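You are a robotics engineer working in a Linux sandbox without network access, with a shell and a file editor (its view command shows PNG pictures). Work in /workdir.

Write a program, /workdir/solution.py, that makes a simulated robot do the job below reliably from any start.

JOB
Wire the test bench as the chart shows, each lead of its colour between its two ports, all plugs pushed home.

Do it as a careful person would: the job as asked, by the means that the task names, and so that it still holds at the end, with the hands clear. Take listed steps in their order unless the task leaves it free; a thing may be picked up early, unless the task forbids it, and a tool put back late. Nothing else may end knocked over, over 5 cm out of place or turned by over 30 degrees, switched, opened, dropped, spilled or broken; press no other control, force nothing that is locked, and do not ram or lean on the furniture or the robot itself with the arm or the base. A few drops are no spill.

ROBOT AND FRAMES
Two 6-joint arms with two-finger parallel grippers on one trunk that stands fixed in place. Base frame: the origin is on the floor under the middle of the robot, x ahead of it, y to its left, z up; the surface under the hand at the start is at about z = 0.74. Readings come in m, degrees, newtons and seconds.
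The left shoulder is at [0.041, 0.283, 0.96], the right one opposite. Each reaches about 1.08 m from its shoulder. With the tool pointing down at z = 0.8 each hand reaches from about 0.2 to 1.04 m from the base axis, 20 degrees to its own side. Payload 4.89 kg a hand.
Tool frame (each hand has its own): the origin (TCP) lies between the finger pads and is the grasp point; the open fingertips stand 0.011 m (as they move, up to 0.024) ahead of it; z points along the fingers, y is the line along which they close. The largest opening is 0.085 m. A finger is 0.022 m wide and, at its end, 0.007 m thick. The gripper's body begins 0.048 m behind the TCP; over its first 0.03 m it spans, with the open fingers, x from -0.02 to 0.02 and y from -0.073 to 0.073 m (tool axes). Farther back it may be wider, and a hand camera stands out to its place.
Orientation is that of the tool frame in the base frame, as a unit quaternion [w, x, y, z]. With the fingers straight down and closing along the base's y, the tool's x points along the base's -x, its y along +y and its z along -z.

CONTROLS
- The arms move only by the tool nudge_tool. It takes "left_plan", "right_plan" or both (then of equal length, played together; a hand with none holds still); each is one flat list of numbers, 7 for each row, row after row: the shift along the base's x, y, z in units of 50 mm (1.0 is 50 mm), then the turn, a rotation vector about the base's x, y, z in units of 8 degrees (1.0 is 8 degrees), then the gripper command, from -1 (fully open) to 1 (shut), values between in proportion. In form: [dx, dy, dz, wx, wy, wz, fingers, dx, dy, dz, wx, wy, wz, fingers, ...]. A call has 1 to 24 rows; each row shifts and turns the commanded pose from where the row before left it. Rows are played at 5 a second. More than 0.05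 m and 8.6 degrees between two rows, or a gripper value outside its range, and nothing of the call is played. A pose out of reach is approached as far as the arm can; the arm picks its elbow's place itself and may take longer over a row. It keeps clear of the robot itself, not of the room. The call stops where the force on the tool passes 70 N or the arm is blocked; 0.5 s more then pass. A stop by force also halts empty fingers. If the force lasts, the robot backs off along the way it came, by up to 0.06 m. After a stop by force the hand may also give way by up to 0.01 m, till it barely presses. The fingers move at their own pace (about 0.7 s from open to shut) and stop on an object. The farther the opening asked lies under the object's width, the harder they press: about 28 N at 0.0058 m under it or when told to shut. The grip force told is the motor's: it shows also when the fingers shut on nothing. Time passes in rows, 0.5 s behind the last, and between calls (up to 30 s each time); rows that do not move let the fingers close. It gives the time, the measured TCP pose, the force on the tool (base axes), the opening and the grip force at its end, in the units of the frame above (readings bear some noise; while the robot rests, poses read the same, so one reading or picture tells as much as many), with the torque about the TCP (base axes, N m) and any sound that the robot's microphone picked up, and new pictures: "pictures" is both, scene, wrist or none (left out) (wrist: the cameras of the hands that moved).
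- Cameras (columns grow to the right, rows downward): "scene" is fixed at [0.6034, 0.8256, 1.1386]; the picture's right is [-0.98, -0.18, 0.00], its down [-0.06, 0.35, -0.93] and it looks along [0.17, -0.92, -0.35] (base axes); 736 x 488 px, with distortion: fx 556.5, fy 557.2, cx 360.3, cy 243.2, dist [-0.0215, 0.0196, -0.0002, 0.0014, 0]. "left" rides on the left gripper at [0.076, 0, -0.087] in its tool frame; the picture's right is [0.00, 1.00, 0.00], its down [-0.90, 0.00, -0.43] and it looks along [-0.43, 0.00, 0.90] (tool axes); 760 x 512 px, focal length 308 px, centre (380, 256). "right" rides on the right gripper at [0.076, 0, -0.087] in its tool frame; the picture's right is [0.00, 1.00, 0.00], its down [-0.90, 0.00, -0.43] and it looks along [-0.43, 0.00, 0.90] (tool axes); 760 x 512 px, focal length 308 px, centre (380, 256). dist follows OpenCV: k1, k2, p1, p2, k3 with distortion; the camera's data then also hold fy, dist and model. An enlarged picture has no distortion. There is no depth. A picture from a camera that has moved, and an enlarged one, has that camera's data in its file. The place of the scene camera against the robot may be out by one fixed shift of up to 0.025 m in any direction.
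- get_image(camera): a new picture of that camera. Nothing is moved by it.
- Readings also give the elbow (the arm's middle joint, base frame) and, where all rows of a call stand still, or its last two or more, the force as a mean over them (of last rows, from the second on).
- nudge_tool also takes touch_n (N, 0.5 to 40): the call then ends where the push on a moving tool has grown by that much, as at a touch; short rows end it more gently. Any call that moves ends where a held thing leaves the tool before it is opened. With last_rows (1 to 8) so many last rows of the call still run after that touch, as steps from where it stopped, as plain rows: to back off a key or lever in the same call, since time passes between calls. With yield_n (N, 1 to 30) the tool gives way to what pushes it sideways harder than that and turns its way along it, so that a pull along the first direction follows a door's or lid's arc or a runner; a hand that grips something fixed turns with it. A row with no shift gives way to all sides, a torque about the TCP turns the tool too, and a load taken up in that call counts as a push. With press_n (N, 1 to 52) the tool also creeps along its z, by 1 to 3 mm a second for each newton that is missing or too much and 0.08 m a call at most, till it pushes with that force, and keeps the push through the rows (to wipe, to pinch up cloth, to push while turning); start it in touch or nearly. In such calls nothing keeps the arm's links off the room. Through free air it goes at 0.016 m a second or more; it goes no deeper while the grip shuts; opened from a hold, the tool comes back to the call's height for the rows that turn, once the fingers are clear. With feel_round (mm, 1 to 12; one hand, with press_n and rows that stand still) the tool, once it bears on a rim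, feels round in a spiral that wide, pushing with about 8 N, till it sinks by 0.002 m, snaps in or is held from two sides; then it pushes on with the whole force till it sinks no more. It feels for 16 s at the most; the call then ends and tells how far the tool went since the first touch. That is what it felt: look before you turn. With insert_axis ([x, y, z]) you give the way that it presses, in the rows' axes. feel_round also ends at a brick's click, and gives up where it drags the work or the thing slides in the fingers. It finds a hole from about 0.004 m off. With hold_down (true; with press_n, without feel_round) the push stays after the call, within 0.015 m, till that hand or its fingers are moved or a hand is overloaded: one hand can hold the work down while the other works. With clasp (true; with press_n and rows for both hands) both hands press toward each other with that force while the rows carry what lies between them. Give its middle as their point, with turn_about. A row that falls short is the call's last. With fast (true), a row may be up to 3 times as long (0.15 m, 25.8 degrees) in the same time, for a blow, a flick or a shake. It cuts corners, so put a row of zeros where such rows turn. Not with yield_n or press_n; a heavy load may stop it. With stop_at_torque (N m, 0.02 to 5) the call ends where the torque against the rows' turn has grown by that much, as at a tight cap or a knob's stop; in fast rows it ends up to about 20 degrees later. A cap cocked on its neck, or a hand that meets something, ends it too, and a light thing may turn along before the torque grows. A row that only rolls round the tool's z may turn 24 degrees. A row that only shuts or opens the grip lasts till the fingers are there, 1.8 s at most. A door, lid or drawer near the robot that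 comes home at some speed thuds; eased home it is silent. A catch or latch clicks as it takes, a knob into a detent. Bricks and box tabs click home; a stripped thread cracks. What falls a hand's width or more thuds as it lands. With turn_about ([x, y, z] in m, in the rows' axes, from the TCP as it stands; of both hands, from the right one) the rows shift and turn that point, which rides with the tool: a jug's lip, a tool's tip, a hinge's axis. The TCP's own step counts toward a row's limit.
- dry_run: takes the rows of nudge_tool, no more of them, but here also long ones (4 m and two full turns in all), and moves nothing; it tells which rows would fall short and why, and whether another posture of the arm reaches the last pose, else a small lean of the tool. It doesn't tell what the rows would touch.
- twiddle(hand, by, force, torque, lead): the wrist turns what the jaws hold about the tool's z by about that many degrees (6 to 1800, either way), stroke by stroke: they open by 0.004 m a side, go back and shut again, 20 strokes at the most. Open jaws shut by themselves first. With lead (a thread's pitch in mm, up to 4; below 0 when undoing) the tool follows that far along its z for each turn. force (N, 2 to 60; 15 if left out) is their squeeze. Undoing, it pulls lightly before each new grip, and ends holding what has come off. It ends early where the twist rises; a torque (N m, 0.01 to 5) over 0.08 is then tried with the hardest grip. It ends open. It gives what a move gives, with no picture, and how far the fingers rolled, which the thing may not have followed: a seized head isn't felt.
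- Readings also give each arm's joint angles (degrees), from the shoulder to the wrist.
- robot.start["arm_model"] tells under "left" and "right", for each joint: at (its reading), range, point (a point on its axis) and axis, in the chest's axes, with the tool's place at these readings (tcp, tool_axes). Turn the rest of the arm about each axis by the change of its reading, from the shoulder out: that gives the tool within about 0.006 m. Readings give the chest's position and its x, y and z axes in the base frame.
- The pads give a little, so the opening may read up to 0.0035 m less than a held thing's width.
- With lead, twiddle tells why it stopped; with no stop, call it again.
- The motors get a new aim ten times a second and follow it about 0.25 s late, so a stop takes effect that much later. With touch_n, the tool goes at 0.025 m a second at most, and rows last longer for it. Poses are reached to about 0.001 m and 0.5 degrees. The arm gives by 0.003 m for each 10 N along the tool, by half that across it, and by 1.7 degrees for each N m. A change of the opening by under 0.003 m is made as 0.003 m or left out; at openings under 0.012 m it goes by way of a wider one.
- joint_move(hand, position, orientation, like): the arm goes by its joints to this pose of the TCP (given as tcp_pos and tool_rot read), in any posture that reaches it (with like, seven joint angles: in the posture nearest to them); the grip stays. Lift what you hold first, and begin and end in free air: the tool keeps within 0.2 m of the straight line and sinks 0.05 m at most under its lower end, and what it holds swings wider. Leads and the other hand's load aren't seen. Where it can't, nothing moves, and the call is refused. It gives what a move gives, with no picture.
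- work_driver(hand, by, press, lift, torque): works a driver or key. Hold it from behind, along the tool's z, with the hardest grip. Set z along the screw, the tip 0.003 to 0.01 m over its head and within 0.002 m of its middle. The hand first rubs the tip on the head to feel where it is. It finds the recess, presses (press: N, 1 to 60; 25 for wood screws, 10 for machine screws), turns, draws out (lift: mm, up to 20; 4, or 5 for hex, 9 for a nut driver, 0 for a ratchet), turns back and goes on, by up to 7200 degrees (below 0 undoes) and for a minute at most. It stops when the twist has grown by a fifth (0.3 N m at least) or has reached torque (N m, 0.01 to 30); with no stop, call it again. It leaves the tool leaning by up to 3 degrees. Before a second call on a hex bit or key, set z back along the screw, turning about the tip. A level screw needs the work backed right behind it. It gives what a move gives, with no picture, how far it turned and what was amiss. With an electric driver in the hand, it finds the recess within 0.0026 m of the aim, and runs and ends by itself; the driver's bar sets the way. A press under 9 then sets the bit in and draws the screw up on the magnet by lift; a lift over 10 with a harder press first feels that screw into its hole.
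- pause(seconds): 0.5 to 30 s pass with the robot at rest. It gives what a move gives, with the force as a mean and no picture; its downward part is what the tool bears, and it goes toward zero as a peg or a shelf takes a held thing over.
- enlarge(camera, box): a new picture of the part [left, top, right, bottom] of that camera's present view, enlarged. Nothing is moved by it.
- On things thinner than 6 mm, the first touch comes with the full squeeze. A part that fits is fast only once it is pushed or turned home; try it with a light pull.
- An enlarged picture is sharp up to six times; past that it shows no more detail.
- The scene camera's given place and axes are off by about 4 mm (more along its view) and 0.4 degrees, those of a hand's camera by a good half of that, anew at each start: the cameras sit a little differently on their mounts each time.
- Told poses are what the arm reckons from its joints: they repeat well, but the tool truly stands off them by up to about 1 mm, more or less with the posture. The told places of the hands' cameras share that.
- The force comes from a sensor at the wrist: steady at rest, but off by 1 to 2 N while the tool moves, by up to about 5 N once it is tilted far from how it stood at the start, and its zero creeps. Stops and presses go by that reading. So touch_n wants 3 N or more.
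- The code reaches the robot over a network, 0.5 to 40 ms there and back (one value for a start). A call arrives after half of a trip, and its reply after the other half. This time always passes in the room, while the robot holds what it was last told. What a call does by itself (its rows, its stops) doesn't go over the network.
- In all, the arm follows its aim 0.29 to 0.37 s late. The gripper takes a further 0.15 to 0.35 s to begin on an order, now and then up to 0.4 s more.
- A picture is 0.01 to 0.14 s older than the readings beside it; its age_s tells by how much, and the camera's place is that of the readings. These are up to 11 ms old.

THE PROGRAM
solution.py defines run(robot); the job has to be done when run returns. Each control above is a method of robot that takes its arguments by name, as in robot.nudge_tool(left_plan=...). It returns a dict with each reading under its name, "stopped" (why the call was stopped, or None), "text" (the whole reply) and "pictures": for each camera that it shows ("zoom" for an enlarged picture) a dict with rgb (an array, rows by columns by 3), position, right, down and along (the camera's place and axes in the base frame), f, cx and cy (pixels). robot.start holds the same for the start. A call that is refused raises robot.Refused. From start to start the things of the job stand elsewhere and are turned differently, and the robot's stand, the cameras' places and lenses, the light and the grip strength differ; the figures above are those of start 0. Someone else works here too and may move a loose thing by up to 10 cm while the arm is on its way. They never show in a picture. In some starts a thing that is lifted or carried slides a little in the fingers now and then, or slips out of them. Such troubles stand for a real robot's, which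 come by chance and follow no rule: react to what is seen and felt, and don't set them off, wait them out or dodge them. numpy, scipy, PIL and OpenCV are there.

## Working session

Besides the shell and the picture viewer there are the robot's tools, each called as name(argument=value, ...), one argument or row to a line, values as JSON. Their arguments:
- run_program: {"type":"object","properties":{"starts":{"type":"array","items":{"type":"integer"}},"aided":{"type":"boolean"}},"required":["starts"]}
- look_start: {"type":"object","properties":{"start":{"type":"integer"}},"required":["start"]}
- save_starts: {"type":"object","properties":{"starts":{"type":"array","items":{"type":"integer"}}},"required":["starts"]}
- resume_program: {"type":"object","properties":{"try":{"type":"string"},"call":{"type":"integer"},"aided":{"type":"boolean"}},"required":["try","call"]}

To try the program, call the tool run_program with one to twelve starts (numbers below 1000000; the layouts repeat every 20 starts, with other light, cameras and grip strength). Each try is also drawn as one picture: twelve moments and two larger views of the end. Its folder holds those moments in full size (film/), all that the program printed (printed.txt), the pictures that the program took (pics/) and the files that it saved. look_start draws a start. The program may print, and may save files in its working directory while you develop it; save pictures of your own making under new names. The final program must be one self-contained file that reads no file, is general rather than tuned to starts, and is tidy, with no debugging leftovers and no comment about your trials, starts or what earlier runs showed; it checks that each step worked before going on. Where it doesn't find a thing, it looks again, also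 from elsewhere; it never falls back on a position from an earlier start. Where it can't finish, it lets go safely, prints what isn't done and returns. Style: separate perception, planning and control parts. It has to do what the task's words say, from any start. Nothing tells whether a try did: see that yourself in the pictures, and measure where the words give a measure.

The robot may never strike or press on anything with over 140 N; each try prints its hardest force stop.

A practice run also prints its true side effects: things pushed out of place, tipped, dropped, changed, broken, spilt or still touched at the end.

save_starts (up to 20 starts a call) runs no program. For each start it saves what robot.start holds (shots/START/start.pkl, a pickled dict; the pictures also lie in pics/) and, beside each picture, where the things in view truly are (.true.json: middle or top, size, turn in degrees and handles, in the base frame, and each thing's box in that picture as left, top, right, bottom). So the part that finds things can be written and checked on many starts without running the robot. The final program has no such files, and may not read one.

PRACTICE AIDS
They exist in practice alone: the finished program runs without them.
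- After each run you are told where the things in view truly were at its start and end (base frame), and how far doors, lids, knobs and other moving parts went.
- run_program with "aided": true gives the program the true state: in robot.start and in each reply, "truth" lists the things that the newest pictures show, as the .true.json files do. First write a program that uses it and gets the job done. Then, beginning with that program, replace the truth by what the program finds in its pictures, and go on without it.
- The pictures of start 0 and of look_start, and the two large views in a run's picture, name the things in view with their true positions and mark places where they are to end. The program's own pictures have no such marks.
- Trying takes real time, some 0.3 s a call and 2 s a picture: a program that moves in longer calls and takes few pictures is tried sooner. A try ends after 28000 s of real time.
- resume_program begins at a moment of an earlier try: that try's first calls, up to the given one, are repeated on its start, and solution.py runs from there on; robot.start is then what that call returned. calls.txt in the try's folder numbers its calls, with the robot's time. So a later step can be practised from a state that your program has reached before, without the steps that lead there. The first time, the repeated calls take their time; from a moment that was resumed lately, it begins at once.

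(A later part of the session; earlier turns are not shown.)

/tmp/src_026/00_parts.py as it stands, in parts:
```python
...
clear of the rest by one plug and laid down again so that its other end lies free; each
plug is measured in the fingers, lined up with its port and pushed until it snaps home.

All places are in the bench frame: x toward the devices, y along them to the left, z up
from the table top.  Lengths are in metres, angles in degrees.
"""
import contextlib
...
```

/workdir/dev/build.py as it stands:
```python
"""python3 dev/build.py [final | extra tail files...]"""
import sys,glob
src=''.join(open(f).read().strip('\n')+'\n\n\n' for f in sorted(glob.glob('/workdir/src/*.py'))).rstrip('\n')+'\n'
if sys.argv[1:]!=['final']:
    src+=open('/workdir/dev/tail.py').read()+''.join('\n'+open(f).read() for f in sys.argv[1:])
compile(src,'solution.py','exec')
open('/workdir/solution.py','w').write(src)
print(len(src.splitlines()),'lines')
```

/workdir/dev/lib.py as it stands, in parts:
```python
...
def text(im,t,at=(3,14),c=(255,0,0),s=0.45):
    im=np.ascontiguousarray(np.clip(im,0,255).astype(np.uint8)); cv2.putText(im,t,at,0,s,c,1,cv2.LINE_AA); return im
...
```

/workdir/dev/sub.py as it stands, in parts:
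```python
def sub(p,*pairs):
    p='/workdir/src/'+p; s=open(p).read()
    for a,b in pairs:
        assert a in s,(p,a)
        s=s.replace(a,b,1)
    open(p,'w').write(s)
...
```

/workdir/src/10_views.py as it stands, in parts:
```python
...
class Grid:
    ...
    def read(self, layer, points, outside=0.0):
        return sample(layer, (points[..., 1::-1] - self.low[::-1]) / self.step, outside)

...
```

```bash
cd /workdir && python3 - <<'E'
exec(open('/workdir/dev/sub.py').read())
sub('00_parts.py',('''plug is measured in the fingers, lined up with its port and pushed until it snaps home.
''','''plug is measured in the fingers, lined up with its port and pushed until it snaps home.
Leads that lie against the devices, twisted together or where a wired lead's loop would
trap them are got out of the way first.  After a setback the hand lets go and the job
goes on from a fresh look; at the end all ports are looked over once more.
'''))
E
for f in src/10_views.py; do head -3 $f; done
python3 dev/build.py final && python3 dev/lint.py; sed -n 1,16p solution.py; grep -n "^# ====" -A1 solution.py | grep -v "====" | grep -v '^--' | grep -v '^[0-9]*-$'; grep -nE "open\(|pickle|truth|import os|start [0-9]|trial|debug|TODO" solution.py; cp -r src /tmp/src_028; cp solution.py /tmp/solution_final_028.py; md5sum solution.py
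```

```text
# ======================================================================================
# Perception: pictures
2081 lines
undefined set()
"""Wire the test bench: four charging leads and four test leads, sixteen plugs.

The program surveys the bench with the hand cameras, reads from the chart which phone
belongs to which hub port, and then wires one lead after the other.  A lead is lifted
clear of the rest by one plug and laid down again so that its other end lies free; each
plug is measured in the fingers, lined up with its port and pushed until it snaps home.
Leads that lie against the devices, twisted together or where a wired lead's loop would
trap them are got out of the way first.  After a setback the hand lets go and the job
goes on from a fresh look; at the end all ports are looked over once more.

All places are in the bench frame: x toward the devices, y along them to the left, z up
from the table top.  Lengths are in metres, angles in degrees.
"""
import contextlib
import functools
import itertools
27-# What is known of the parts and the robot
92-# Geometry
312-# Perception: pictures
504-# Perception: the bench, its ports and the chart
691-# Perception: the leads on the table
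911-# Perception: a plug in the fingers
978-# Planning: what an arm can reach
1046-# Planning: which plug goes where, and how
1445-# Control: the arms
1724-# Control: handling plugs and leads
1970-# Control: the job
468:def best_outline_match(view, image, pieces, placed, trials):
469:    """Of these trial values, those that put the outline on the steepest edges."""
470:    ends = view.project(np.array([placed(values, pieces) for values in trials]))
474:    return trials[np.nan_to_num(fall).clip(-40, 40).mean(1).argmax()]
498:    trials = np.array(list(itertools.product(span, span, span, [0.0])))
499:    start = best_outline_match(view, darkness, pieces[::3], placed, trials)
258fe1b690114e2e78928cfe7801b0a3  solution.py
```

```bash
cd /workdir && sed -i 's/Of these trial values, those/Of these candidate values, those/; s/\btrials\b/candidates/g' src/10_views.py && python3 dev/build.py final && python3 dev/lint.py; grep -n "candidates" solution.py; cp solution.py /tmp/solution_final_028.py; rm -rf /tmp/src_028; cp -r src /tmp/src_028; md5sum solution.py; for s in 64271 452835 789017 136502 245946 673408 98118 367259 841692 17534 582076 929380; do echo -n "$s:$((s%20)):$(ls -d runs/*_start$s shots/$s 2>/dev/null | wc -l) "; done
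```

```text
2081 lines
undefined set()
468:def best_outline_match(view, image, pieces, placed, candidates):
470:    ends = view.project(np.array([placed(values, pieces) for values in candidates]))
474:    return candidates[np.nan_to_num(fall).clip(-40, 40).mean(1).argmax()]
498:    candidates = np.array(list(itertools.product(span, span, span, [0.0])))
499:    start = best_outline_match(view, darkness, pieces[::3], placed, candidates)
3dafd96e15c9b0a60e76842c1cf0c66d  solution.py
64271:11:0 452835:15:0 789017:17:0 136502:2:0 245946:6:0 673408:8:0 98118:18:0 367259:19:0 841692:12:0 17534:14:0 582076:16:0 929380:0:0 
```

run_program(
  starts=[64271,452835,789017,136502,245946,673408,98118,367259,841692,17534,582076,929380],
)

```text
start 64271: the program ran to its end; ended at 1334 s after 598 calls; force stops 0; side effects: none; picture: runs/028_start64271/film.png
truly, at the start (base frame, m): white charging lead middle [0.684, 0.157, 0.742]; wide plug middle [0.677, 0.324, 0.744], turned 2.0 degrees; narrow plug middle [0.69, -0.007, 0.743], turned -178.0 degrees; white charging lead middle [0.716, 0.076, 0.742]; wide plug middle [0.744, 0.24, 0.744], turned -10.0 degrees; narrow plug middle [0.687, -0.087, 0.743], turned 170.0 degrees; white charging lead middle [0.823, 0.055, 0.742]; wide plug middle [0.851, 0.218, 0.744], turned -9.0 degrees; narrow plug middle [0.784, -0.105, 0.743], turned 167.0 degrees; white charging lead middle [0.815, 0.12, 0.744]; wide plug middle [0.801, 0.287, 0.744], turned 1.0 degrees; narrow plug middle [0.822, -0.045, 0.744], turned 175.0 degrees; red test lead middle [0.665, -0.331, 0.743]; red test plug middle [0.645, -0.165, 0.744], turned 7.0 degrees; red test plug middle [0.685, -0.498, 0.744], turned -173.0 degrees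; black test lead middle [0.73, -0.359, 0.743]
truly, at the end (base frame, m): white charging lead middle [0.819, 0.026, 0.761]; wide plug middle [0.893, 0.119, 0.78], turned -90.0 degrees; narrow plug middle [0.893, -0.063, 0.78], turned -90.0 degrees; white charging lead middle [0.822, -0.051, 0.761]; wide plug middle [0.893, 0.047, 0.78], turned -90.0 degrees; narrow plug middle [0.893, -0.148, 0.78], turned -90.0 degrees; white charging lead middle [0.82, 0.097, 0.759]; wide plug middle [0.893, 0.011, 0.78], turned -90.0 degrees; narrow plug middle [0.893, 0.193, 0.78], turned -90.0 degrees; white charging lead middle [0.822, 0.174, 0.763]; wide plug middle [0.893, 0.083, 0.78], turned -90.0 degrees; narrow plug middle [0.893, 0.277, 0.78], turned -90.0 degrees; red test lead middle [0.809, -0.287, 0.763]; red test plug middle [0.894, -0.225, 0.78], turned -90.0 degrees; red test plug middle [0.894, -0.356, 0.78], turned -90.0 degrees; black test lead middle [0.807, -0.286, 0.76]
Setback: the fingers came down on something.
All eight leads are wired as the chart shows.

start 452835: the program ran to its end; ended at 1068 s after 496 calls; force stops 0; side effects: none; picture: runs/028_start452835/film.png
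truly, at the start (base frame, m): white charging lead middle [0.733, 0.013, 0.743]; wide plug middle [0.693, 0.175, 0.745], turned 11.0 degrees; narrow plug middle [0.773, -0.147, 0.743], turned -166.0 degrees; white charging lead middle [0.704, 0.088, 0.742]; wide plug middle [0.728, 0.253, 0.744], turned -8.0 degrees; narrow plug middle [0.679, -0.075, 0.743], turned 171.0 degrees; white charging lead middle [0.785, 0.158, 0.742]; wide plug middle [0.781, 0.325, 0.744], turned 1.0 degrees; narrow plug middle [0.789, -0.006, 0.743], turned -179.0 degrees; white charging lead middle [0.877, 0.197, 0.742]; wide plug middle [0.908, 0.361, 0.744], turned -11.0 degrees; narrow plug middle [0.846, 0.035, 0.743], turned 169.0 degrees; red test lead middle [0.81, -0.422, 0.743]; red test plug middle [0.871, -0.267, 0.745], turned -18.0 degrees; red test plug middle [0.746, -0.577, 0.744], turned 158.0 degrees; black test lead middle [0.686, -0.329, 0.743]
truly, at the end (base frame, m): white charging lead middle [0.819, 0.026, 0.76]; wide plug middle [0.893, 0.119, 0.78], turned -90.0 degrees; narrow plug middle [0.893, -0.063, 0.78], turned -90.0 degrees; white charging lead middle [0.819, 0.097, 0.761]; wide plug middle [0.893, 0.011, 0.78], turned -90.0 degrees; narrow plug middle [0.893, 0.193, 0.78], turned -90.0 degrees; white charging lead middle [0.823, 0.175, 0.76]; wide plug middle [0.893, 0.083, 0.78], turned -90.0 degrees; narrow plug middle [0.893, 0.277, 0.78], turned -90.0 degrees; white charging lead middle [0.823, -0.051, 0.759]; wide plug middle [0.893, 0.047, 0.78], turned -90.0 degrees; narrow plug middle [0.893, -0.147, 0.78], turned -90.0 degrees; red test lead middle [0.811, -0.286, 0.76]; red test plug middle [0.894, -0.356, 0.78], turned -90.0 degrees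; red test plug middle [0.894, -0.225, 0.78], turned -90.0 degrees; black test lead middle [0.807, -0.282, 0.761]
All eight leads are wired as the chart shows.

start 789017: the program ran to its end; ended at 969 s after 461 calls; force stops 0; side effects: none; picture: runs/028_start789017/film.png
truly, at the start (base frame, m): white charging lead middle [0.671, 0.058, 0.743]; wide plug middle [0.652, 0.224, 0.744], turned 6.0 degrees; narrow plug middle [0.69, -0.105, 0.744], turned -174.0 degrees; white charging lead middle [0.689, -0.053, 0.742]; wide plug middle [0.712, 0.111, 0.744], turned -5.0 degrees; narrow plug middle [0.651, -0.213, 0.743], turned 165.0 degrees; white charging lead middle [0.745, 0.031, 0.742]; wide plug middle [0.731, 0.197, 0.744], turned 5.0 degrees; narrow plug middle [0.759, -0.133, 0.743], turned -175.0 degrees; white charging lead middle [0.811, -0.033, 0.742]; wide plug middle [0.85, 0.129, 0.744], turned -14.0 degrees; narrow plug middle [0.771, -0.194, 0.743], turned 166.0 degrees; red test lead middle [0.676, -0.395, 0.743]; red test plug middle [0.683, -0.228, 0.744], turned -3.0 degrees; red test plug middle [0.668, -0.562, 0.744], turned 177.0 degrees; black test lead middle [0.707, -0.455, 0.743]
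truly, at the end (base frame, m): white charging lead middle [0.82, -0.003, 0.76]; wide plug middle [0.893, -0.089, 0.78], turned -90.0 degrees; narrow plug middle [0.893, 0.093, 0.78], turned -90.0 degrees; white charging lead middle [0.822, 0.075, 0.763]; wide plug middle [0.893, -0.017, 0.78], turned -90.0 degrees; narrow plug middle [0.893, 0.178, 0.78], turned -90.0 degrees; white charging lead middle [0.82, -0.074, 0.76]; wide plug middle [0.893, 0.019, 0.78], turned -90.0 degrees; narrow plug middle [0.893, -0.163, 0.78], turned -90.0 degrees; white charging lead middle [0.823, -0.152, 0.76]; wide plug middle [0.893, -0.053, 0.78], turned -90.0 degrees; narrow plug middle [0.893, -0.247, 0.78], turned -90.0 degrees; red test lead middle [0.809, -0.384, 0.765]; red test plug middle [0.894, -0.456, 0.78], turned -90.0 degrees; red test plug middle [0.894, -0.325, 0.78], turned -90.0 degrees; black test lead middle [0.805, -0.392, 0.76]
All eight leads are wired as the chart shows.

start 136502: the program ran to its end; ended at 1008 s after 476 calls; force stops 0; side effects: none; picture: runs/028_start136502/film.png
truly, at the start (base frame, m): white charging lead middle [0.68, 0.163, 0.743]; wide plug middle [0.651, 0.327, 0.744], turned 10.0 degrees; narrow plug middle [0.709, 0.001, 0.744], turned -170.0 degrees; white charging lead middle [0.702, 0.043, 0.742]; wide plug middle [0.74, 0.205, 0.744], turned -13.0 degrees; narrow plug middle [0.664, -0.117, 0.743], turned 167.0 degrees; white charging lead middle [0.796, 0.174, 0.743]; wide plug middle [0.814, 0.34, 0.744], turned -6.0 degrees; narrow plug middle [0.78, 0.01, 0.744], turned 174.0 degrees; white charging lead middle [0.772, 0.062, 0.743]; wide plug middle [0.766, 0.225, 0.745],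 turned 13.0 degrees; narrow plug middle [0.747, -0.1, 0.743], turned 170.0 degrees; red test lead middle [0.672, -0.361, 0.743]; red test plug middle [0.68, -0.193, 0.744], turned -3.0 degrees; red test plug middle [0.665, -0.528, 0.744], turned 177.0 degrees; black test lead middle [0.72, -0.329, 0.743]
truly, at the end (base frame, m): white charging lead middle [0.821, -0.051, 0.761]; wide plug middle [0.893, 0.047, 0.78], turned -90.0 degrees; narrow plug middle [0.893, -0.147, 0.78], turned -90.0 degrees; white charging lead middle [0.819, 0.026, 0.761]; wide plug middle [0.893, 0.119, 0.78], turned -90.0 degrees; narrow plug middle [0.893, -0.063, 0.78], turned -90.0 degrees; white charging lead middle [0.82, 0.097, 0.76]; wide plug middle [0.893, 0.011, 0.78], turned -90.0 degrees; narrow plug middle [0.893, 0.193, 0.78], turned -90.0 degrees; white charging lead middle [0.823, 0.175, 0.76]; wide plug middle [0.893, 0.083, 0.78], turned -90.0 degrees; narrow plug middle [0.893, 0.277, 0.78], turned -90.0 degrees; red test lead middle [0.806, -0.289, 0.774]; red test plug middle [0.894, -0.356, 0.78], turned -90.0 degrees; red test plug middle [0.894, -0.225, 0.78], turned -90.0 degrees; black test lead middle [0.808, -0.297, 0.769]
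All eight leads are wired as the chart shows.

start 245946: the program ran to its end; ended at 1146 s after 535 calls; force stops 0; side effects: none; picture: runs/028_start245946/film.png
truly, at the start (base frame, m): white charging lead middle [0.687, 0.134, 0.742]; wide plug middle [0.68, 0.301, 0.744], turned 2.0 degrees; narrow plug middle [0.694, -0.03, 0.743], turned -178.0 degrees; white charging lead middle [0.78, 0.027, 0.742]; wide plug middle [0.754, 0.192, 0.744], turned 9.0 degrees; narrow plug middle [0.805, -0.136, 0.743], turned -171.0 degrees; white charging lead middle [0.78, 0.193, 0.743]; wide plug middle [0.723, 0.35, 0.744], turned 20.0 degrees; narrow plug middle [0.837, 0.039, 0.744], turned -160.0 degrees; white charging lead middle [0.824, 0.148, 0.742]; wide plug middle [0.835, 0.314, 0.744], turned -4.0 degrees; narrow plug middle [0.813, -0.017, 0.743], turned 176.0 degrees; red test lead middle [0.812, -0.432, 0.744]; red test plug middle [0.87, -0.275, 0.744], turned -12.0 degrees; red test plug middle [0.751, -0.587, 0.744], turned 162.0 degrees; black test lead middle [0.718, -0.372, 0.743]
truly, at the end (base frame, m): white charging lead middle [0.821, 0.175, 0.763]; wide plug middle [0.893, 0.083, 0.78], turned -90.0 degrees; narrow plug middle [0.893, 0.277, 0.78], turned -90.0 degrees; white charging lead middle [0.82, 0.097, 0.76]; wide plug middle [0.893, 0.011, 0.78], turned -90.0 degrees; narrow plug middle [0.893, 0.193, 0.78], turned -90.0 degrees; white charging lead middle [0.822, -0.051, 0.761]; wide plug middle [0.893, 0.047, 0.78], turned -90.0 degrees; narrow plug middle [0.893, -0.147, 0.78], turned -90.0 degrees; white charging lead middle [0.819, 0.026, 0.761]; wide plug middle [0.893, 0.119, 0.78],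 turned -90.0 degrees; narrow plug middle [0.893, -0.063, 0.78], turned -90.0 degrees; red test lead middle [0.811, -0.286, 0.76]; red test plug middle [0.894, -0.356, 0.78], turned -90.0 degrees; red test plug middle [0.894, -0.225, 0.78], turned -90.0 degrees; black test lead middle [0.805, -0.286, 0.761]
All eight leads are wired as the chart shows.

start 673408: the program ran to its end; ended at 1080 s after 495 calls; force stops 0; side effects: none; picture: runs/028_start673408/film.png
truly, at the start (base frame, m): white charging lead middle [0.69, 0.193, 0.742]; wide plug middle [0.727, 0.354, 0.744], turned -10.0 degrees; narrow plug middle [0.656, 0.033, 0.743], turned 170.0 degrees; white charging lead middle [0.698, 0.142, 0.744]; wide plug middle [0.669, 0.307, 0.744], turned 9.0 degrees; narrow plug middle [0.727, -0.02, 0.743], turned -170.0 degrees; white charging lead middle [0.805, 0.009, 0.742]; wide plug middle [0.786, 0.175, 0.744], turned 6.0 degrees; narrow plug middle [0.823, -0.155, 0.743], turned -174.0 degrees; white charging lead middle [0.83, 0.202, 0.742]; wide plug middle [0.823, 0.368, 0.744], turned 2.0 degrees; narrow plug middle [0.837, 0.037, 0.743], turned -178.0 degrees; red test lead middle [0.675, -0.33, 0.743]; red test plug middle [0.699, -0.164, 0.744], turned -8.0 degrees; red test plug middle [0.65, -0.495, 0.744], turned 172.0 degrees; black test lead middle [0.727, -0.349, 0.743]
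truly, at the end (base frame, m): white charging lead middle [0.821, 0.175, 0.763]; wide plug middle [0.893, 0.083, 0.78], turned -90.0 degrees; narrow plug middle [0.893, 0.277, 0.78], turned -90.0 degrees; white charging lead middle [0.82, 0.097, 0.76]; wide plug middle [0.893, 0.011, 0.78], turned -90.0 degrees; narrow plug middle [0.893, 0.193, 0.78], turned -90.0 degrees; white charging lead middle [0.822, -0.051, 0.76]; wide plug middle [0.893, 0.047, 0.78], turned -90.0 degrees; narrow plug middle [0.893, -0.147, 0.78], turned -90.0 degrees; white charging lead middle [0.82, 0.026, 0.759]; wide plug middle [0.893, 0.119, 0.78], turned -90.0 degrees; narrow plug middle [0.893, -0.062, 0.78], turned -90.0 degrees; red test lead middle [0.806, -0.288, 0.771]; red test plug middle [0.894, -0.356, 0.78], turned -90.0 degrees; red test plug middle [0.894, -0.225, 0.78], turned -90.0 degrees; black test lead middle [0.809, -0.298, 0.766]
All eight leads are wired as the chart shows.

start 98118: the program ran to its end; ended at 1032 s after 489 calls; force stops 0; side effects: none; picture: runs/028_start98118/film.png
truly, at the start (base frame, m): white charging lead middle [0.738, 0.126, 0.743]; wide plug middle [0.726, 0.292, 0.744], turned 8.0 degrees; narrow plug middle [0.749, -0.038, 0.743], turned -173.0 degrees; white charging lead middle [0.808, 0.139, 0.742]; wide plug middle [0.766, 0.3, 0.744], turned 6.0 degrees; narrow plug middle [0.866, -0.015, 0.743], turned -163.0 degrees; white charging lead middle [0.747, 0.059, 0.742]; wide plug middle [0.704, 0.22, 0.744], turned 18.0 degrees; narrow plug middle [0.785, -0.101, 0.743], turned -167.0 degrees; white charging lead middle [0.826, 0.143, 0.744]; wide plug middle [0.828, 0.308, 0.744], turned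 2.0 degrees; narrow plug middle [0.82, -0.021, 0.743], turned -178.0 degrees; red test lead middle [0.697, -0.43, 0.744]; red test plug middle [0.711, -0.264, 0.746], turned -10.0 degrees; red test plug middle [0.698, -0.597, 0.744], turned -178.0 degrees; black test lead middle [0.693, -0.358, 0.744]
truly, at the end (base frame, m): white charging lead middle [0.82, 0.047, 0.76]; wide plug middle [0.893, -0.039, 0.78], turned -90.0 degrees; narrow plug middle [0.893, 0.143, 0.78], turned -90.0 degrees; white charging lead middle [0.823, 0.125, 0.76]; wide plug middle [0.893, 0.033, 0.78], turned -90.0 degrees; narrow plug middle [0.893, 0.227, 0.78], turned -90.0 degrees; white charging lead middle [0.823, -0.101, 0.759]; wide plug middle [0.893, -0.003, 0.78], turned -90.0 degrees; narrow plug middle [0.893, -0.197, 0.78], turned -90.0 degrees; white charging lead middle [0.819, -0.023, 0.761]; wide plug middle [0.893, 0.069, 0.78], turned -90.0 degrees; narrow plug middle [0.893, -0.113, 0.78], turned -90.0 degrees; red test lead middle [0.81, -0.337, 0.76]; red test plug middle [0.894, -0.275, 0.78], turned -90.0 degrees; red test plug middle [0.894, -0.406, 0.78], turned -90.0 degrees; black test lead middle [0.805, -0.337, 0.761]
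All eight leads are wired as the chart shows.

start 367259: the program ran to its end; ended at 1072 s after 484 calls; force stops 0; side effects: none; picture: runs/028_start367259/film.png
truly, at the start (base frame, m): white charging lead middle [0.689, 0.101, 0.742]; wide plug middle [0.717, 0.265, 0.744], turned -10.0 degrees; narrow plug middle [0.661, -0.062, 0.743], turned 170.0 degrees; white charging lead middle [0.808, 0.098, 0.744]; wide plug middle [0.81, 0.264, 0.744], turned -9.0 degrees; narrow plug middle [0.843, -0.061, 0.747], turned -159.0 degrees; white charging lead middle [0.812, 0.037, 0.742]; wide plug middle [0.86, 0.197, 0.744], turned -18.0 degrees; narrow plug middle [0.776, -0.124, 0.743], turned 168.0 degrees; white charging lead middle [0.826, -0.032, 0.745]; wide plug middle [0.725, 0.091, 0.745], turned 58.0 degrees; narrow plug middle [0.877, -0.186, 0.743], turned -169.0 degrees; red test lead middle [0.69, -0.421, 0.743]; red test plug middle [0.695, -0.254, 0.744], turned -1.0 degrees; red test plug middle [0.686, -0.589, 0.744], turned 179.0 degrees; black test lead middle [0.808, -0.464, 0.743]
truly, at the end (base frame, m): white charging lead middle [0.821, 0.075, 0.763]; wide plug middle [0.893, -0.017, 0.78], turned -90.0 degrees; narrow plug middle [0.893, 0.177, 0.78], turned -90.0 degrees; white charging lead middle [0.82, -0.15, 0.764]; wide plug middle [0.893, -0.053, 0.78], turned -90.0 degrees; narrow plug middle [0.893, -0.247, 0.78], turned -90.0 degrees; white charging lead middle [0.82, -0.003, 0.76]; wide plug middle [0.893, -0.089, 0.78], turned -90.0 degrees; narrow plug middle [0.893, 0.093, 0.78], turned -90.0 degrees; white charging lead middle [0.819, -0.074, 0.76]; wide plug middle [0.893, 0.019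, 0.78], turned -90.0 degrees; narrow plug middle [0.893, -0.163, 0.78], turned -90.0 degrees; red test lead middle [0.809, -0.387, 0.763]; red test plug middle [0.894, -0.325, 0.78], turned -90.0 degrees; red test plug middle [0.894, -0.456, 0.78], turned -90.0 degrees; black test lead middle [0.807, -0.387, 0.76]
All eight leads are wired as the chart shows.

start 841692: the program ran to its end; ended at 1319 s after 600 calls; force stops 0; side effects: none; picture: runs/028_start841692/film.png
truly, at the start (base frame, m): white charging lead middle [0.785, 0.135, 0.745]; wide plug middle [0.726, 0.291, 0.744], turned 18.0 degrees; narrow plug middle [0.838, -0.022, 0.744], turned -166.0 degrees; white charging lead middle [0.768, 0.136, 0.743]; wide plug middle [0.798, 0.299, 0.744], turned -10.0 degrees; narrow plug middle [0.739, -0.026, 0.743], turned 171.0 degrees; white charging lead middle [0.766, 0.066, 0.743]; wide plug middle [0.784, 0.23, 0.748], turned -22.0 degrees; narrow plug middle [0.78, -0.098, 0.743], turned -176.0 degrees; white charging lead middle [0.818, 0.007, 0.742]; wide plug middle [0.84, 0.172, 0.744], turned -8.0 degrees; narrow plug middle [0.795, -0.156, 0.743], turned 172.0 degrees; red test lead middle [0.665, -0.293, 0.743]; red test plug middle [0.652, -0.126, 0.744], turned 4.0 degrees; red test plug middle [0.677, -0.46, 0.744], turned -176.0 degrees; black test lead middle [0.802, -0.37, 0.743]
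truly, at the end (base frame, m): white charging lead middle [0.819, -0.024, 0.76]; wide plug middle [0.893, 0.069, 0.78], turned -90.0 degrees; narrow plug middle [0.893, -0.114, 0.78], turned -90.0 degrees; white charging lead middle [0.82, -0.1, 0.764]; wide plug middle [0.893, -0.003, 0.78], turned -90.0 degrees; narrow plug middle [0.893, -0.197, 0.78], turned -90.0 degrees; white charging lead middle [0.823, 0.125, 0.759]; wide plug middle [0.893, 0.033, 0.78], turned -90.0 degrees; narrow plug middle [0.893, 0.227, 0.78], turned -90.0 degrees; white charging lead middle [0.82, 0.047, 0.759]; wide plug middle [0.893, -0.039, 0.78], turned -90.0 degrees; narrow plug middle [0.893, 0.143, 0.78], turned -90.0 degrees; red test lead middle [0.809, -0.337, 0.763]; red test plug middle [0.894, -0.275, 0.78], turned -90.0 degrees; red test plug middle [0.894, -0.406, 0.78], turned -90.0 degrees; black test lead middle [0.807, -0.337, 0.76]
Setback: the plug did not stay in its port.
Setback: the fingers did not get a proper hold.
Setback: the fingers did not get a proper hold.
All eight leads are wired as the chart shows.

start 17534: the program ran to its end; ended at 1138 s after 510 calls; force stops 0; side effects: none; picture: runs/028_start17534/film.png
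truly, at the start (base frame, m): white charging lead middle [0.715, 0.237, 0.742]; wide plug middle [0.773, 0.393, 0.744], turned -20.0 degrees; narrow plug middle [0.657, 0.082, 0.743], turned 160.0 degrees; white charging lead middle [0.861, 0.099, 0.743]; wide plug middle [0.875, 0.264, 0.744], turned 4.0 degrees; narrow plug middle [0.841, -0.063, 0.743], turned 179.0 degrees; white charging lead middle [0.874, 0.168, 0.743]; wide plug middle [0.86, 0.335, 0.744], turned 1.0 degrees; narrow plug middle [0.89, 0.004, 0.744], turned -177.0 degrees; white charging lead middle [0.856, 0.224, 0.744]; wide plug middle [0.841, 0.39, 0.744], turned 0.0 degrees; narrow plug middle [0.893, 0.065, 0.746], turned -160.0 degrees; red test lead middle [0.658, -0.187, 0.743]; red test plug middle [0.671, -0.02, 0.744], turned -4.0 degrees; red test plug middle [0.646, -0.354, 0.744], turned 176.0 degrees; black test lead middle [0.734, -0.274, 0.743]
truly, at the end (base frame, m): white charging lead middle [0.82, 0.076, 0.759]; wide plug middle [0.893, 0.169, 0.78], turned -90.0 degrees; narrow plug middle [0.893, -0.013, 0.78], turned -90.0 degrees; white charging lead middle [0.821, -0.001, 0.761]; wide plug middle [0.893, 0.097, 0.78], turned -90.0 degrees; narrow plug middle [0.893, -0.097, 0.78], turned -90.0 degrees; white charging lead middle [0.823, 0.225, 0.76]; wide plug middle [0.893, 0.133, 0.78], turned -90.0 degrees; narrow plug middle [0.893, 0.327, 0.78], turned -90.0 degrees; white charging lead middle [0.819, 0.146, 0.762]; wide plug middle [0.893, 0.061, 0.78], turned -90.0 degrees; narrow plug middle [0.893, 0.243, 0.78], turned -90.0 degrees; red test lead middle [0.809, -0.237, 0.763]; red test plug middle [0.894, -0.175, 0.78], turned -90.0 degrees;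 red test plug middle [0.894, -0.306, 0.78], turned -90.0 degrees; black test lead middle [0.807, -0.236, 0.76]
All eight leads are wired as the chart shows.

start 582076: the program ran to its end; ended at 1036 s after 489 calls; force stops 0; side effects: none; picture: runs/028_start582076/film.png
truly, at the start (base frame, m): white charging lead middle [0.409, 0.598, 0.743]; wide plug middle [0.296, 0.721, 0.744], turned 42.0 degrees; narrow plug middle [0.52, 0.477, 0.744], turned -137.0 degrees; white charging lead middle [0.48, 0.494, 0.743]; wide plug middle [0.396, 0.638, 0.746], turned 29.0 degrees; narrow plug middle [0.565, 0.352, 0.743], turned -149.0 degrees; white charging lead middle [0.507, 0.642, 0.743]; wide plug middle [0.356, 0.714, 0.744], turned 64.0 degrees; narrow plug middle [0.659, 0.582, 0.744], turned -107.0 degrees; white charging lead middle [0.599, 0.577, 0.742]; wide plug middle [0.482, 0.695, 0.744], turned 48.0 degrees; narrow plug middle [0.719, 0.466, 0.743], turned -129.0 degrees; red test lead middle [0.754, 0.215, 0.743]; red test plug middle [0.625, 0.321, 0.744], turned 51.0 degrees; red test plug middle [0.885, 0.11, 0.745], turned -129.0 degrees; black test lead middle [0.791, 0.202, 0.743]
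truly, at the end (base frame, m): white charging lead middle [0.652, 0.508, 0.764]; wide plug middle [0.634, 0.629, 0.78], turned -45.0 degrees; narrow plug middle [0.771, 0.492, 0.78], turned -45.0 degrees; white charging lead middle [0.493, 0.669, 0.763]; wide plug middle [0.608, 0.655, 0.78], turned -45.0 degrees; narrow plug middle [0.471, 0.792, 0.78], turned -45.0 degrees; white charging lead middle [0.597, 0.562, 0.76]; wide plug middle [0.583, 0.68, 0.78], turned -45.0 degrees; narrow plug middle [0.712, 0.552, 0.78], turned -45.0 degrees; white charging lead middle [0.547, 0.613, 0.76]; wide plug middle [0.659, 0.604, 0.78], turned -45.0 degrees; narrow plug middle [0.531, 0.733, 0.78], turned -45.0 degrees; red test lead middle [0.811, 0.335, 0.76]; red test plug middle [0.827, 0.438, 0.78], turned -45.0 degrees; red test plug middle [0.92, 0.345, 0.78], turned -45.0 degrees; black test lead middle [0.808, 0.331, 0.762]
All eight leads are wired as the chart shows.

start 929380: the program ran to its end; ended at 1093 s after 504 calls; force stops 0; side effects: none; picture: runs/028_start929380/film.png
truly, at the start (base frame, m): white charging lead middle [0.811, 0.204, 0.744]; wide plug middle [0.768, 0.365, 0.744], turned 15.0 degrees; narrow plug middle [0.863, 0.049, 0.745], turned -156.0 degrees; white charging lead middle [0.736, 0.182, 0.742]; wide plug middle [0.72, 0.348, 0.744], turned 5.0 degrees; narrow plug middle [0.751, 0.018, 0.743], turned -175.0 degrees; white charging lead middle [0.822, 0.045, 0.743]; wide plug middle [0.826, 0.21, 0.744], turned 5.0 degrees; narrow plug middle [0.801, -0.118, 0.743], turned 172.0 degrees; white charging lead middle [0.849, 0.101, 0.742]; wide plug middle [0.847, 0.268, 0.744], turned 1.0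 degrees; narrow plug middle [0.853, -0.063, 0.743], turned -178.0 degrees; red test lead middle [0.638, -0.337, 0.743]; red test plug middle [0.639, -0.169, 0.744], turned 0.0 degrees; red test plug middle [0.637, -0.504, 0.744], turned 180.0 degrees; black test lead middle [0.737, -0.381, 0.743]
truly, at the end (base frame, m): white charging lead middle [0.822, 0.175, 0.762]; wide plug middle [0.893, 0.083, 0.78], turned -90.0 degrees; narrow plug middle [0.893, 0.277, 0.78], turned -90.0 degrees; white charging lead middle [0.821, -0.05, 0.761]; wide plug middle [0.893, 0.047, 0.78], turned -90.0 degrees; narrow plug middle [0.893, -0.147, 0.78], turned -90.0 degrees; white charging lead middle [0.82, 0.097, 0.759]; wide plug middle [0.893, 0.011, 0.78], turned -90.0 degrees; narrow plug middle [0.893, 0.193, 0.78], turned -90.0 degrees; white charging lead middle [0.819, 0.026, 0.762]; wide plug middle [0.893, 0.119, 0.78], turned -90.0 degrees; narrow plug middle [0.893, -0.063, 0.78], turned -90.0 degrees; red test lead middle [0.809, -0.287, 0.763]; red test plug middle [0.894, -0.225, 0.78], turned -90.0 degrees; red test plug middle [0.894, -0.356, 0.78], turned -90.0 degrees; black test lead middle [0.806, -0.285, 0.761]
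All eight leads are wired as the chart shows.
```

```bash
cd /workdir; r=runs/028_start841692; ls $r; ls $r/film; ls $r/pics | wc -l; ls $r/pics | tail -40; tail -30 $r/calls.txt | cut -c1-160; python3 -c "
from PIL import Image;import glob
print(Image.open('$r/film.png').size,[ (f.split('/')[-1],Image.open(f).size) for f in sorted(glob.glob('$r/film/*.png'))][-3:])"
```

```text
calls.txt
film
film.png
pics
printed.txt
solution.py
00_0s.png
01_38s.png
02_90s.png
03_122s.png
04_198s.png
05_287s.png
06_402s.png
07_594s.png
08_834s.png
09_990s.png
10_1156s.png
11_1319s.png
320
614_zoom.json
614_zoom.png
620_zoom.json
620_zoom.png
621_zoom.json
621_zoom.png
623_zoom.json
623_zoom.png
635_zoom.json
635_zoom.png
636_zoom.json
636_zoom.png
637_zoom.json
637_zoom.png
639_zoom.json
639_zoom.png
640_zoom.json
640_zoom.png
641_zoom.json
641_zoom.png
642_zoom.json
642_zoom.png
644_zoom.json
644_zoom.png
645_zoom.json
645_zoom.png
646_zoom.json
646_zoom.png
647_zoom.json
647_zoom.png
649_zoom.json
649_zoom.png
650_zoom.json
650_zoom.png
651_zoom.json
651_zoom.png
652_zoom.json
652_zoom.png
653_zoom.json
653_zoom.png
571 1291.4 s nudge_tool
572 1292.5 s nudge_tool
573 1296.3 s nudge_tool
574 1297.8 s nudge_tool
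575 1298.8 s nudge_tool
576 1300.3 s nudge_tool
577 1302.5 s nudge_tool
578 1303.9 s nudge_tool
579 1305.4 s nudge_tool
580 1308.2 s nudge_tool
581 1308.2 s enlarge
582 1308.3 s enlarge
583 1308.4 s enlarge
584 1310.5 s nudge_tool
585 1310.5 s enlarge
586 1310.6 s enlarge
587 1310.7 s enlarge
588 1310.8 s enlarge
589 1313.2 s nudge_tool
590 1313.2 s enlarge
591 1313.2 s enlarge
592 1313.3 s enlarge
593 1313.4 s enlarge
594 1315.6 s nudge_tool
595 1315.6 s enlarge
596 1315.7 s enlarge
597 1315.8 s enlarge
598 1315.9 s enlarge
599 1315.9 s enlarge
600 1319.1 s nudge_tool
(1280, 1000) [('09_990s.png', (640, 400)), ('10_1156s.png', (640, 400)), ('11_1319s.png', (640, 400))]
```

View /workdir/runs/028_start841692/film.png

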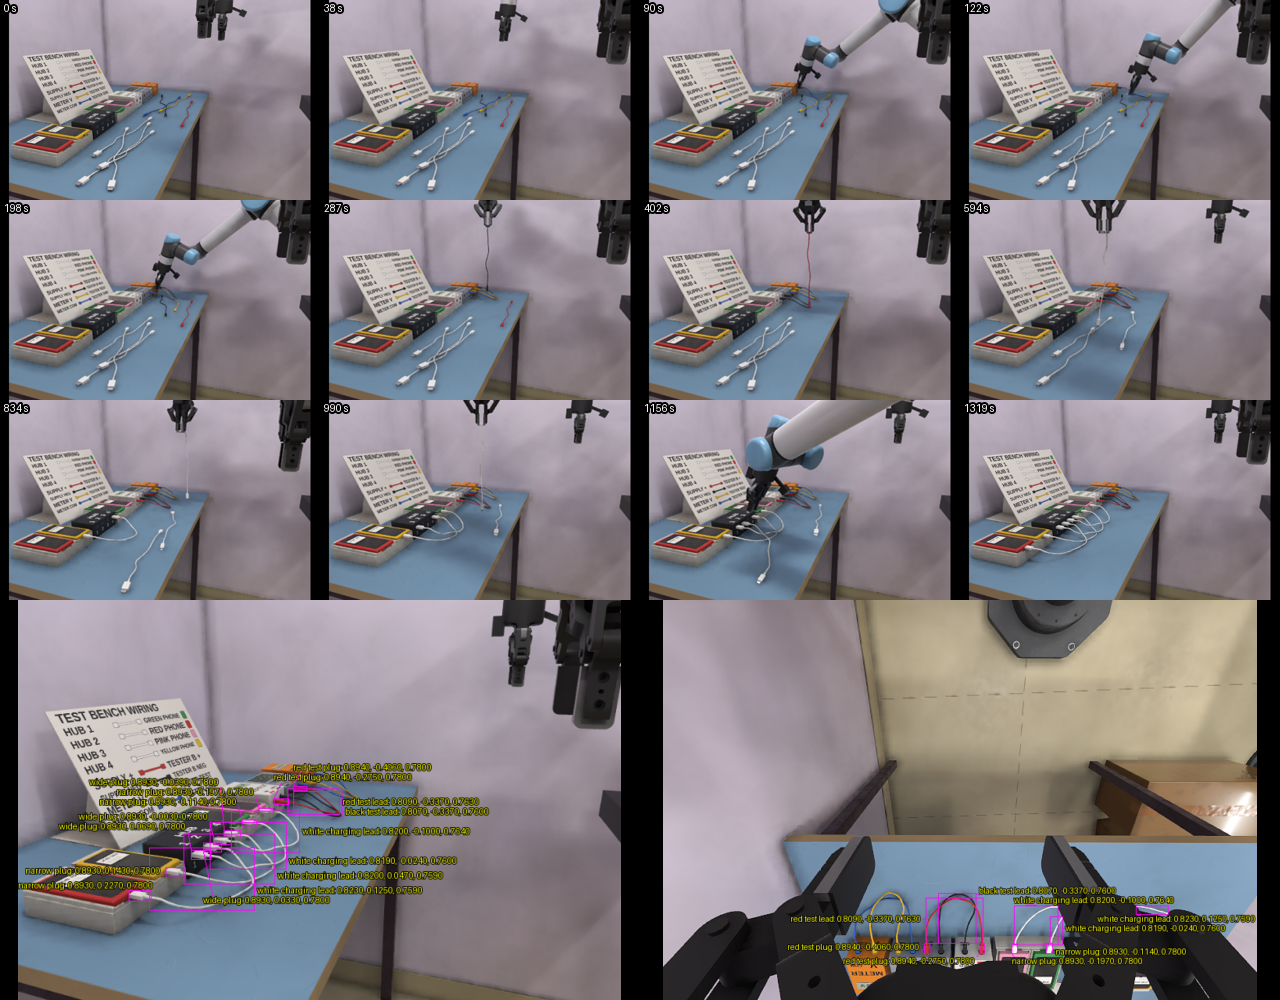

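```bash
cd /workdir && python3 - <<'E'
from PIL import Image, ImageDraw
import glob,re
runs=sorted(glob.glob('runs/028_*'))
for part in range(2):
    rs=runs[part*6:part*6+6]
    W,H=240,230
    sheet=Image.new('RGB',(8*W,len(rs)*H))
    for i,r in enumerate(rs):
        fs=sorted(glob.glob(r+'/pics/*_zoom.png'),key=lambda f:int(re.findall(r'(\d+)_zoom',f)[0]))[-8:]
        for j,f in enumerate(fs):
            im=Image.open(f).crop((140,30,620,490)).resize((W,H))
            sheet.paste(im,(j*W,i*H))
        ImageDraw.Draw(sheet).text((4,i*H+4),r.split('start')[1],fill=(255,255,0))
    sheet.save(f'/tmp/final{part}.png')
E
```

```text
(no output)
```

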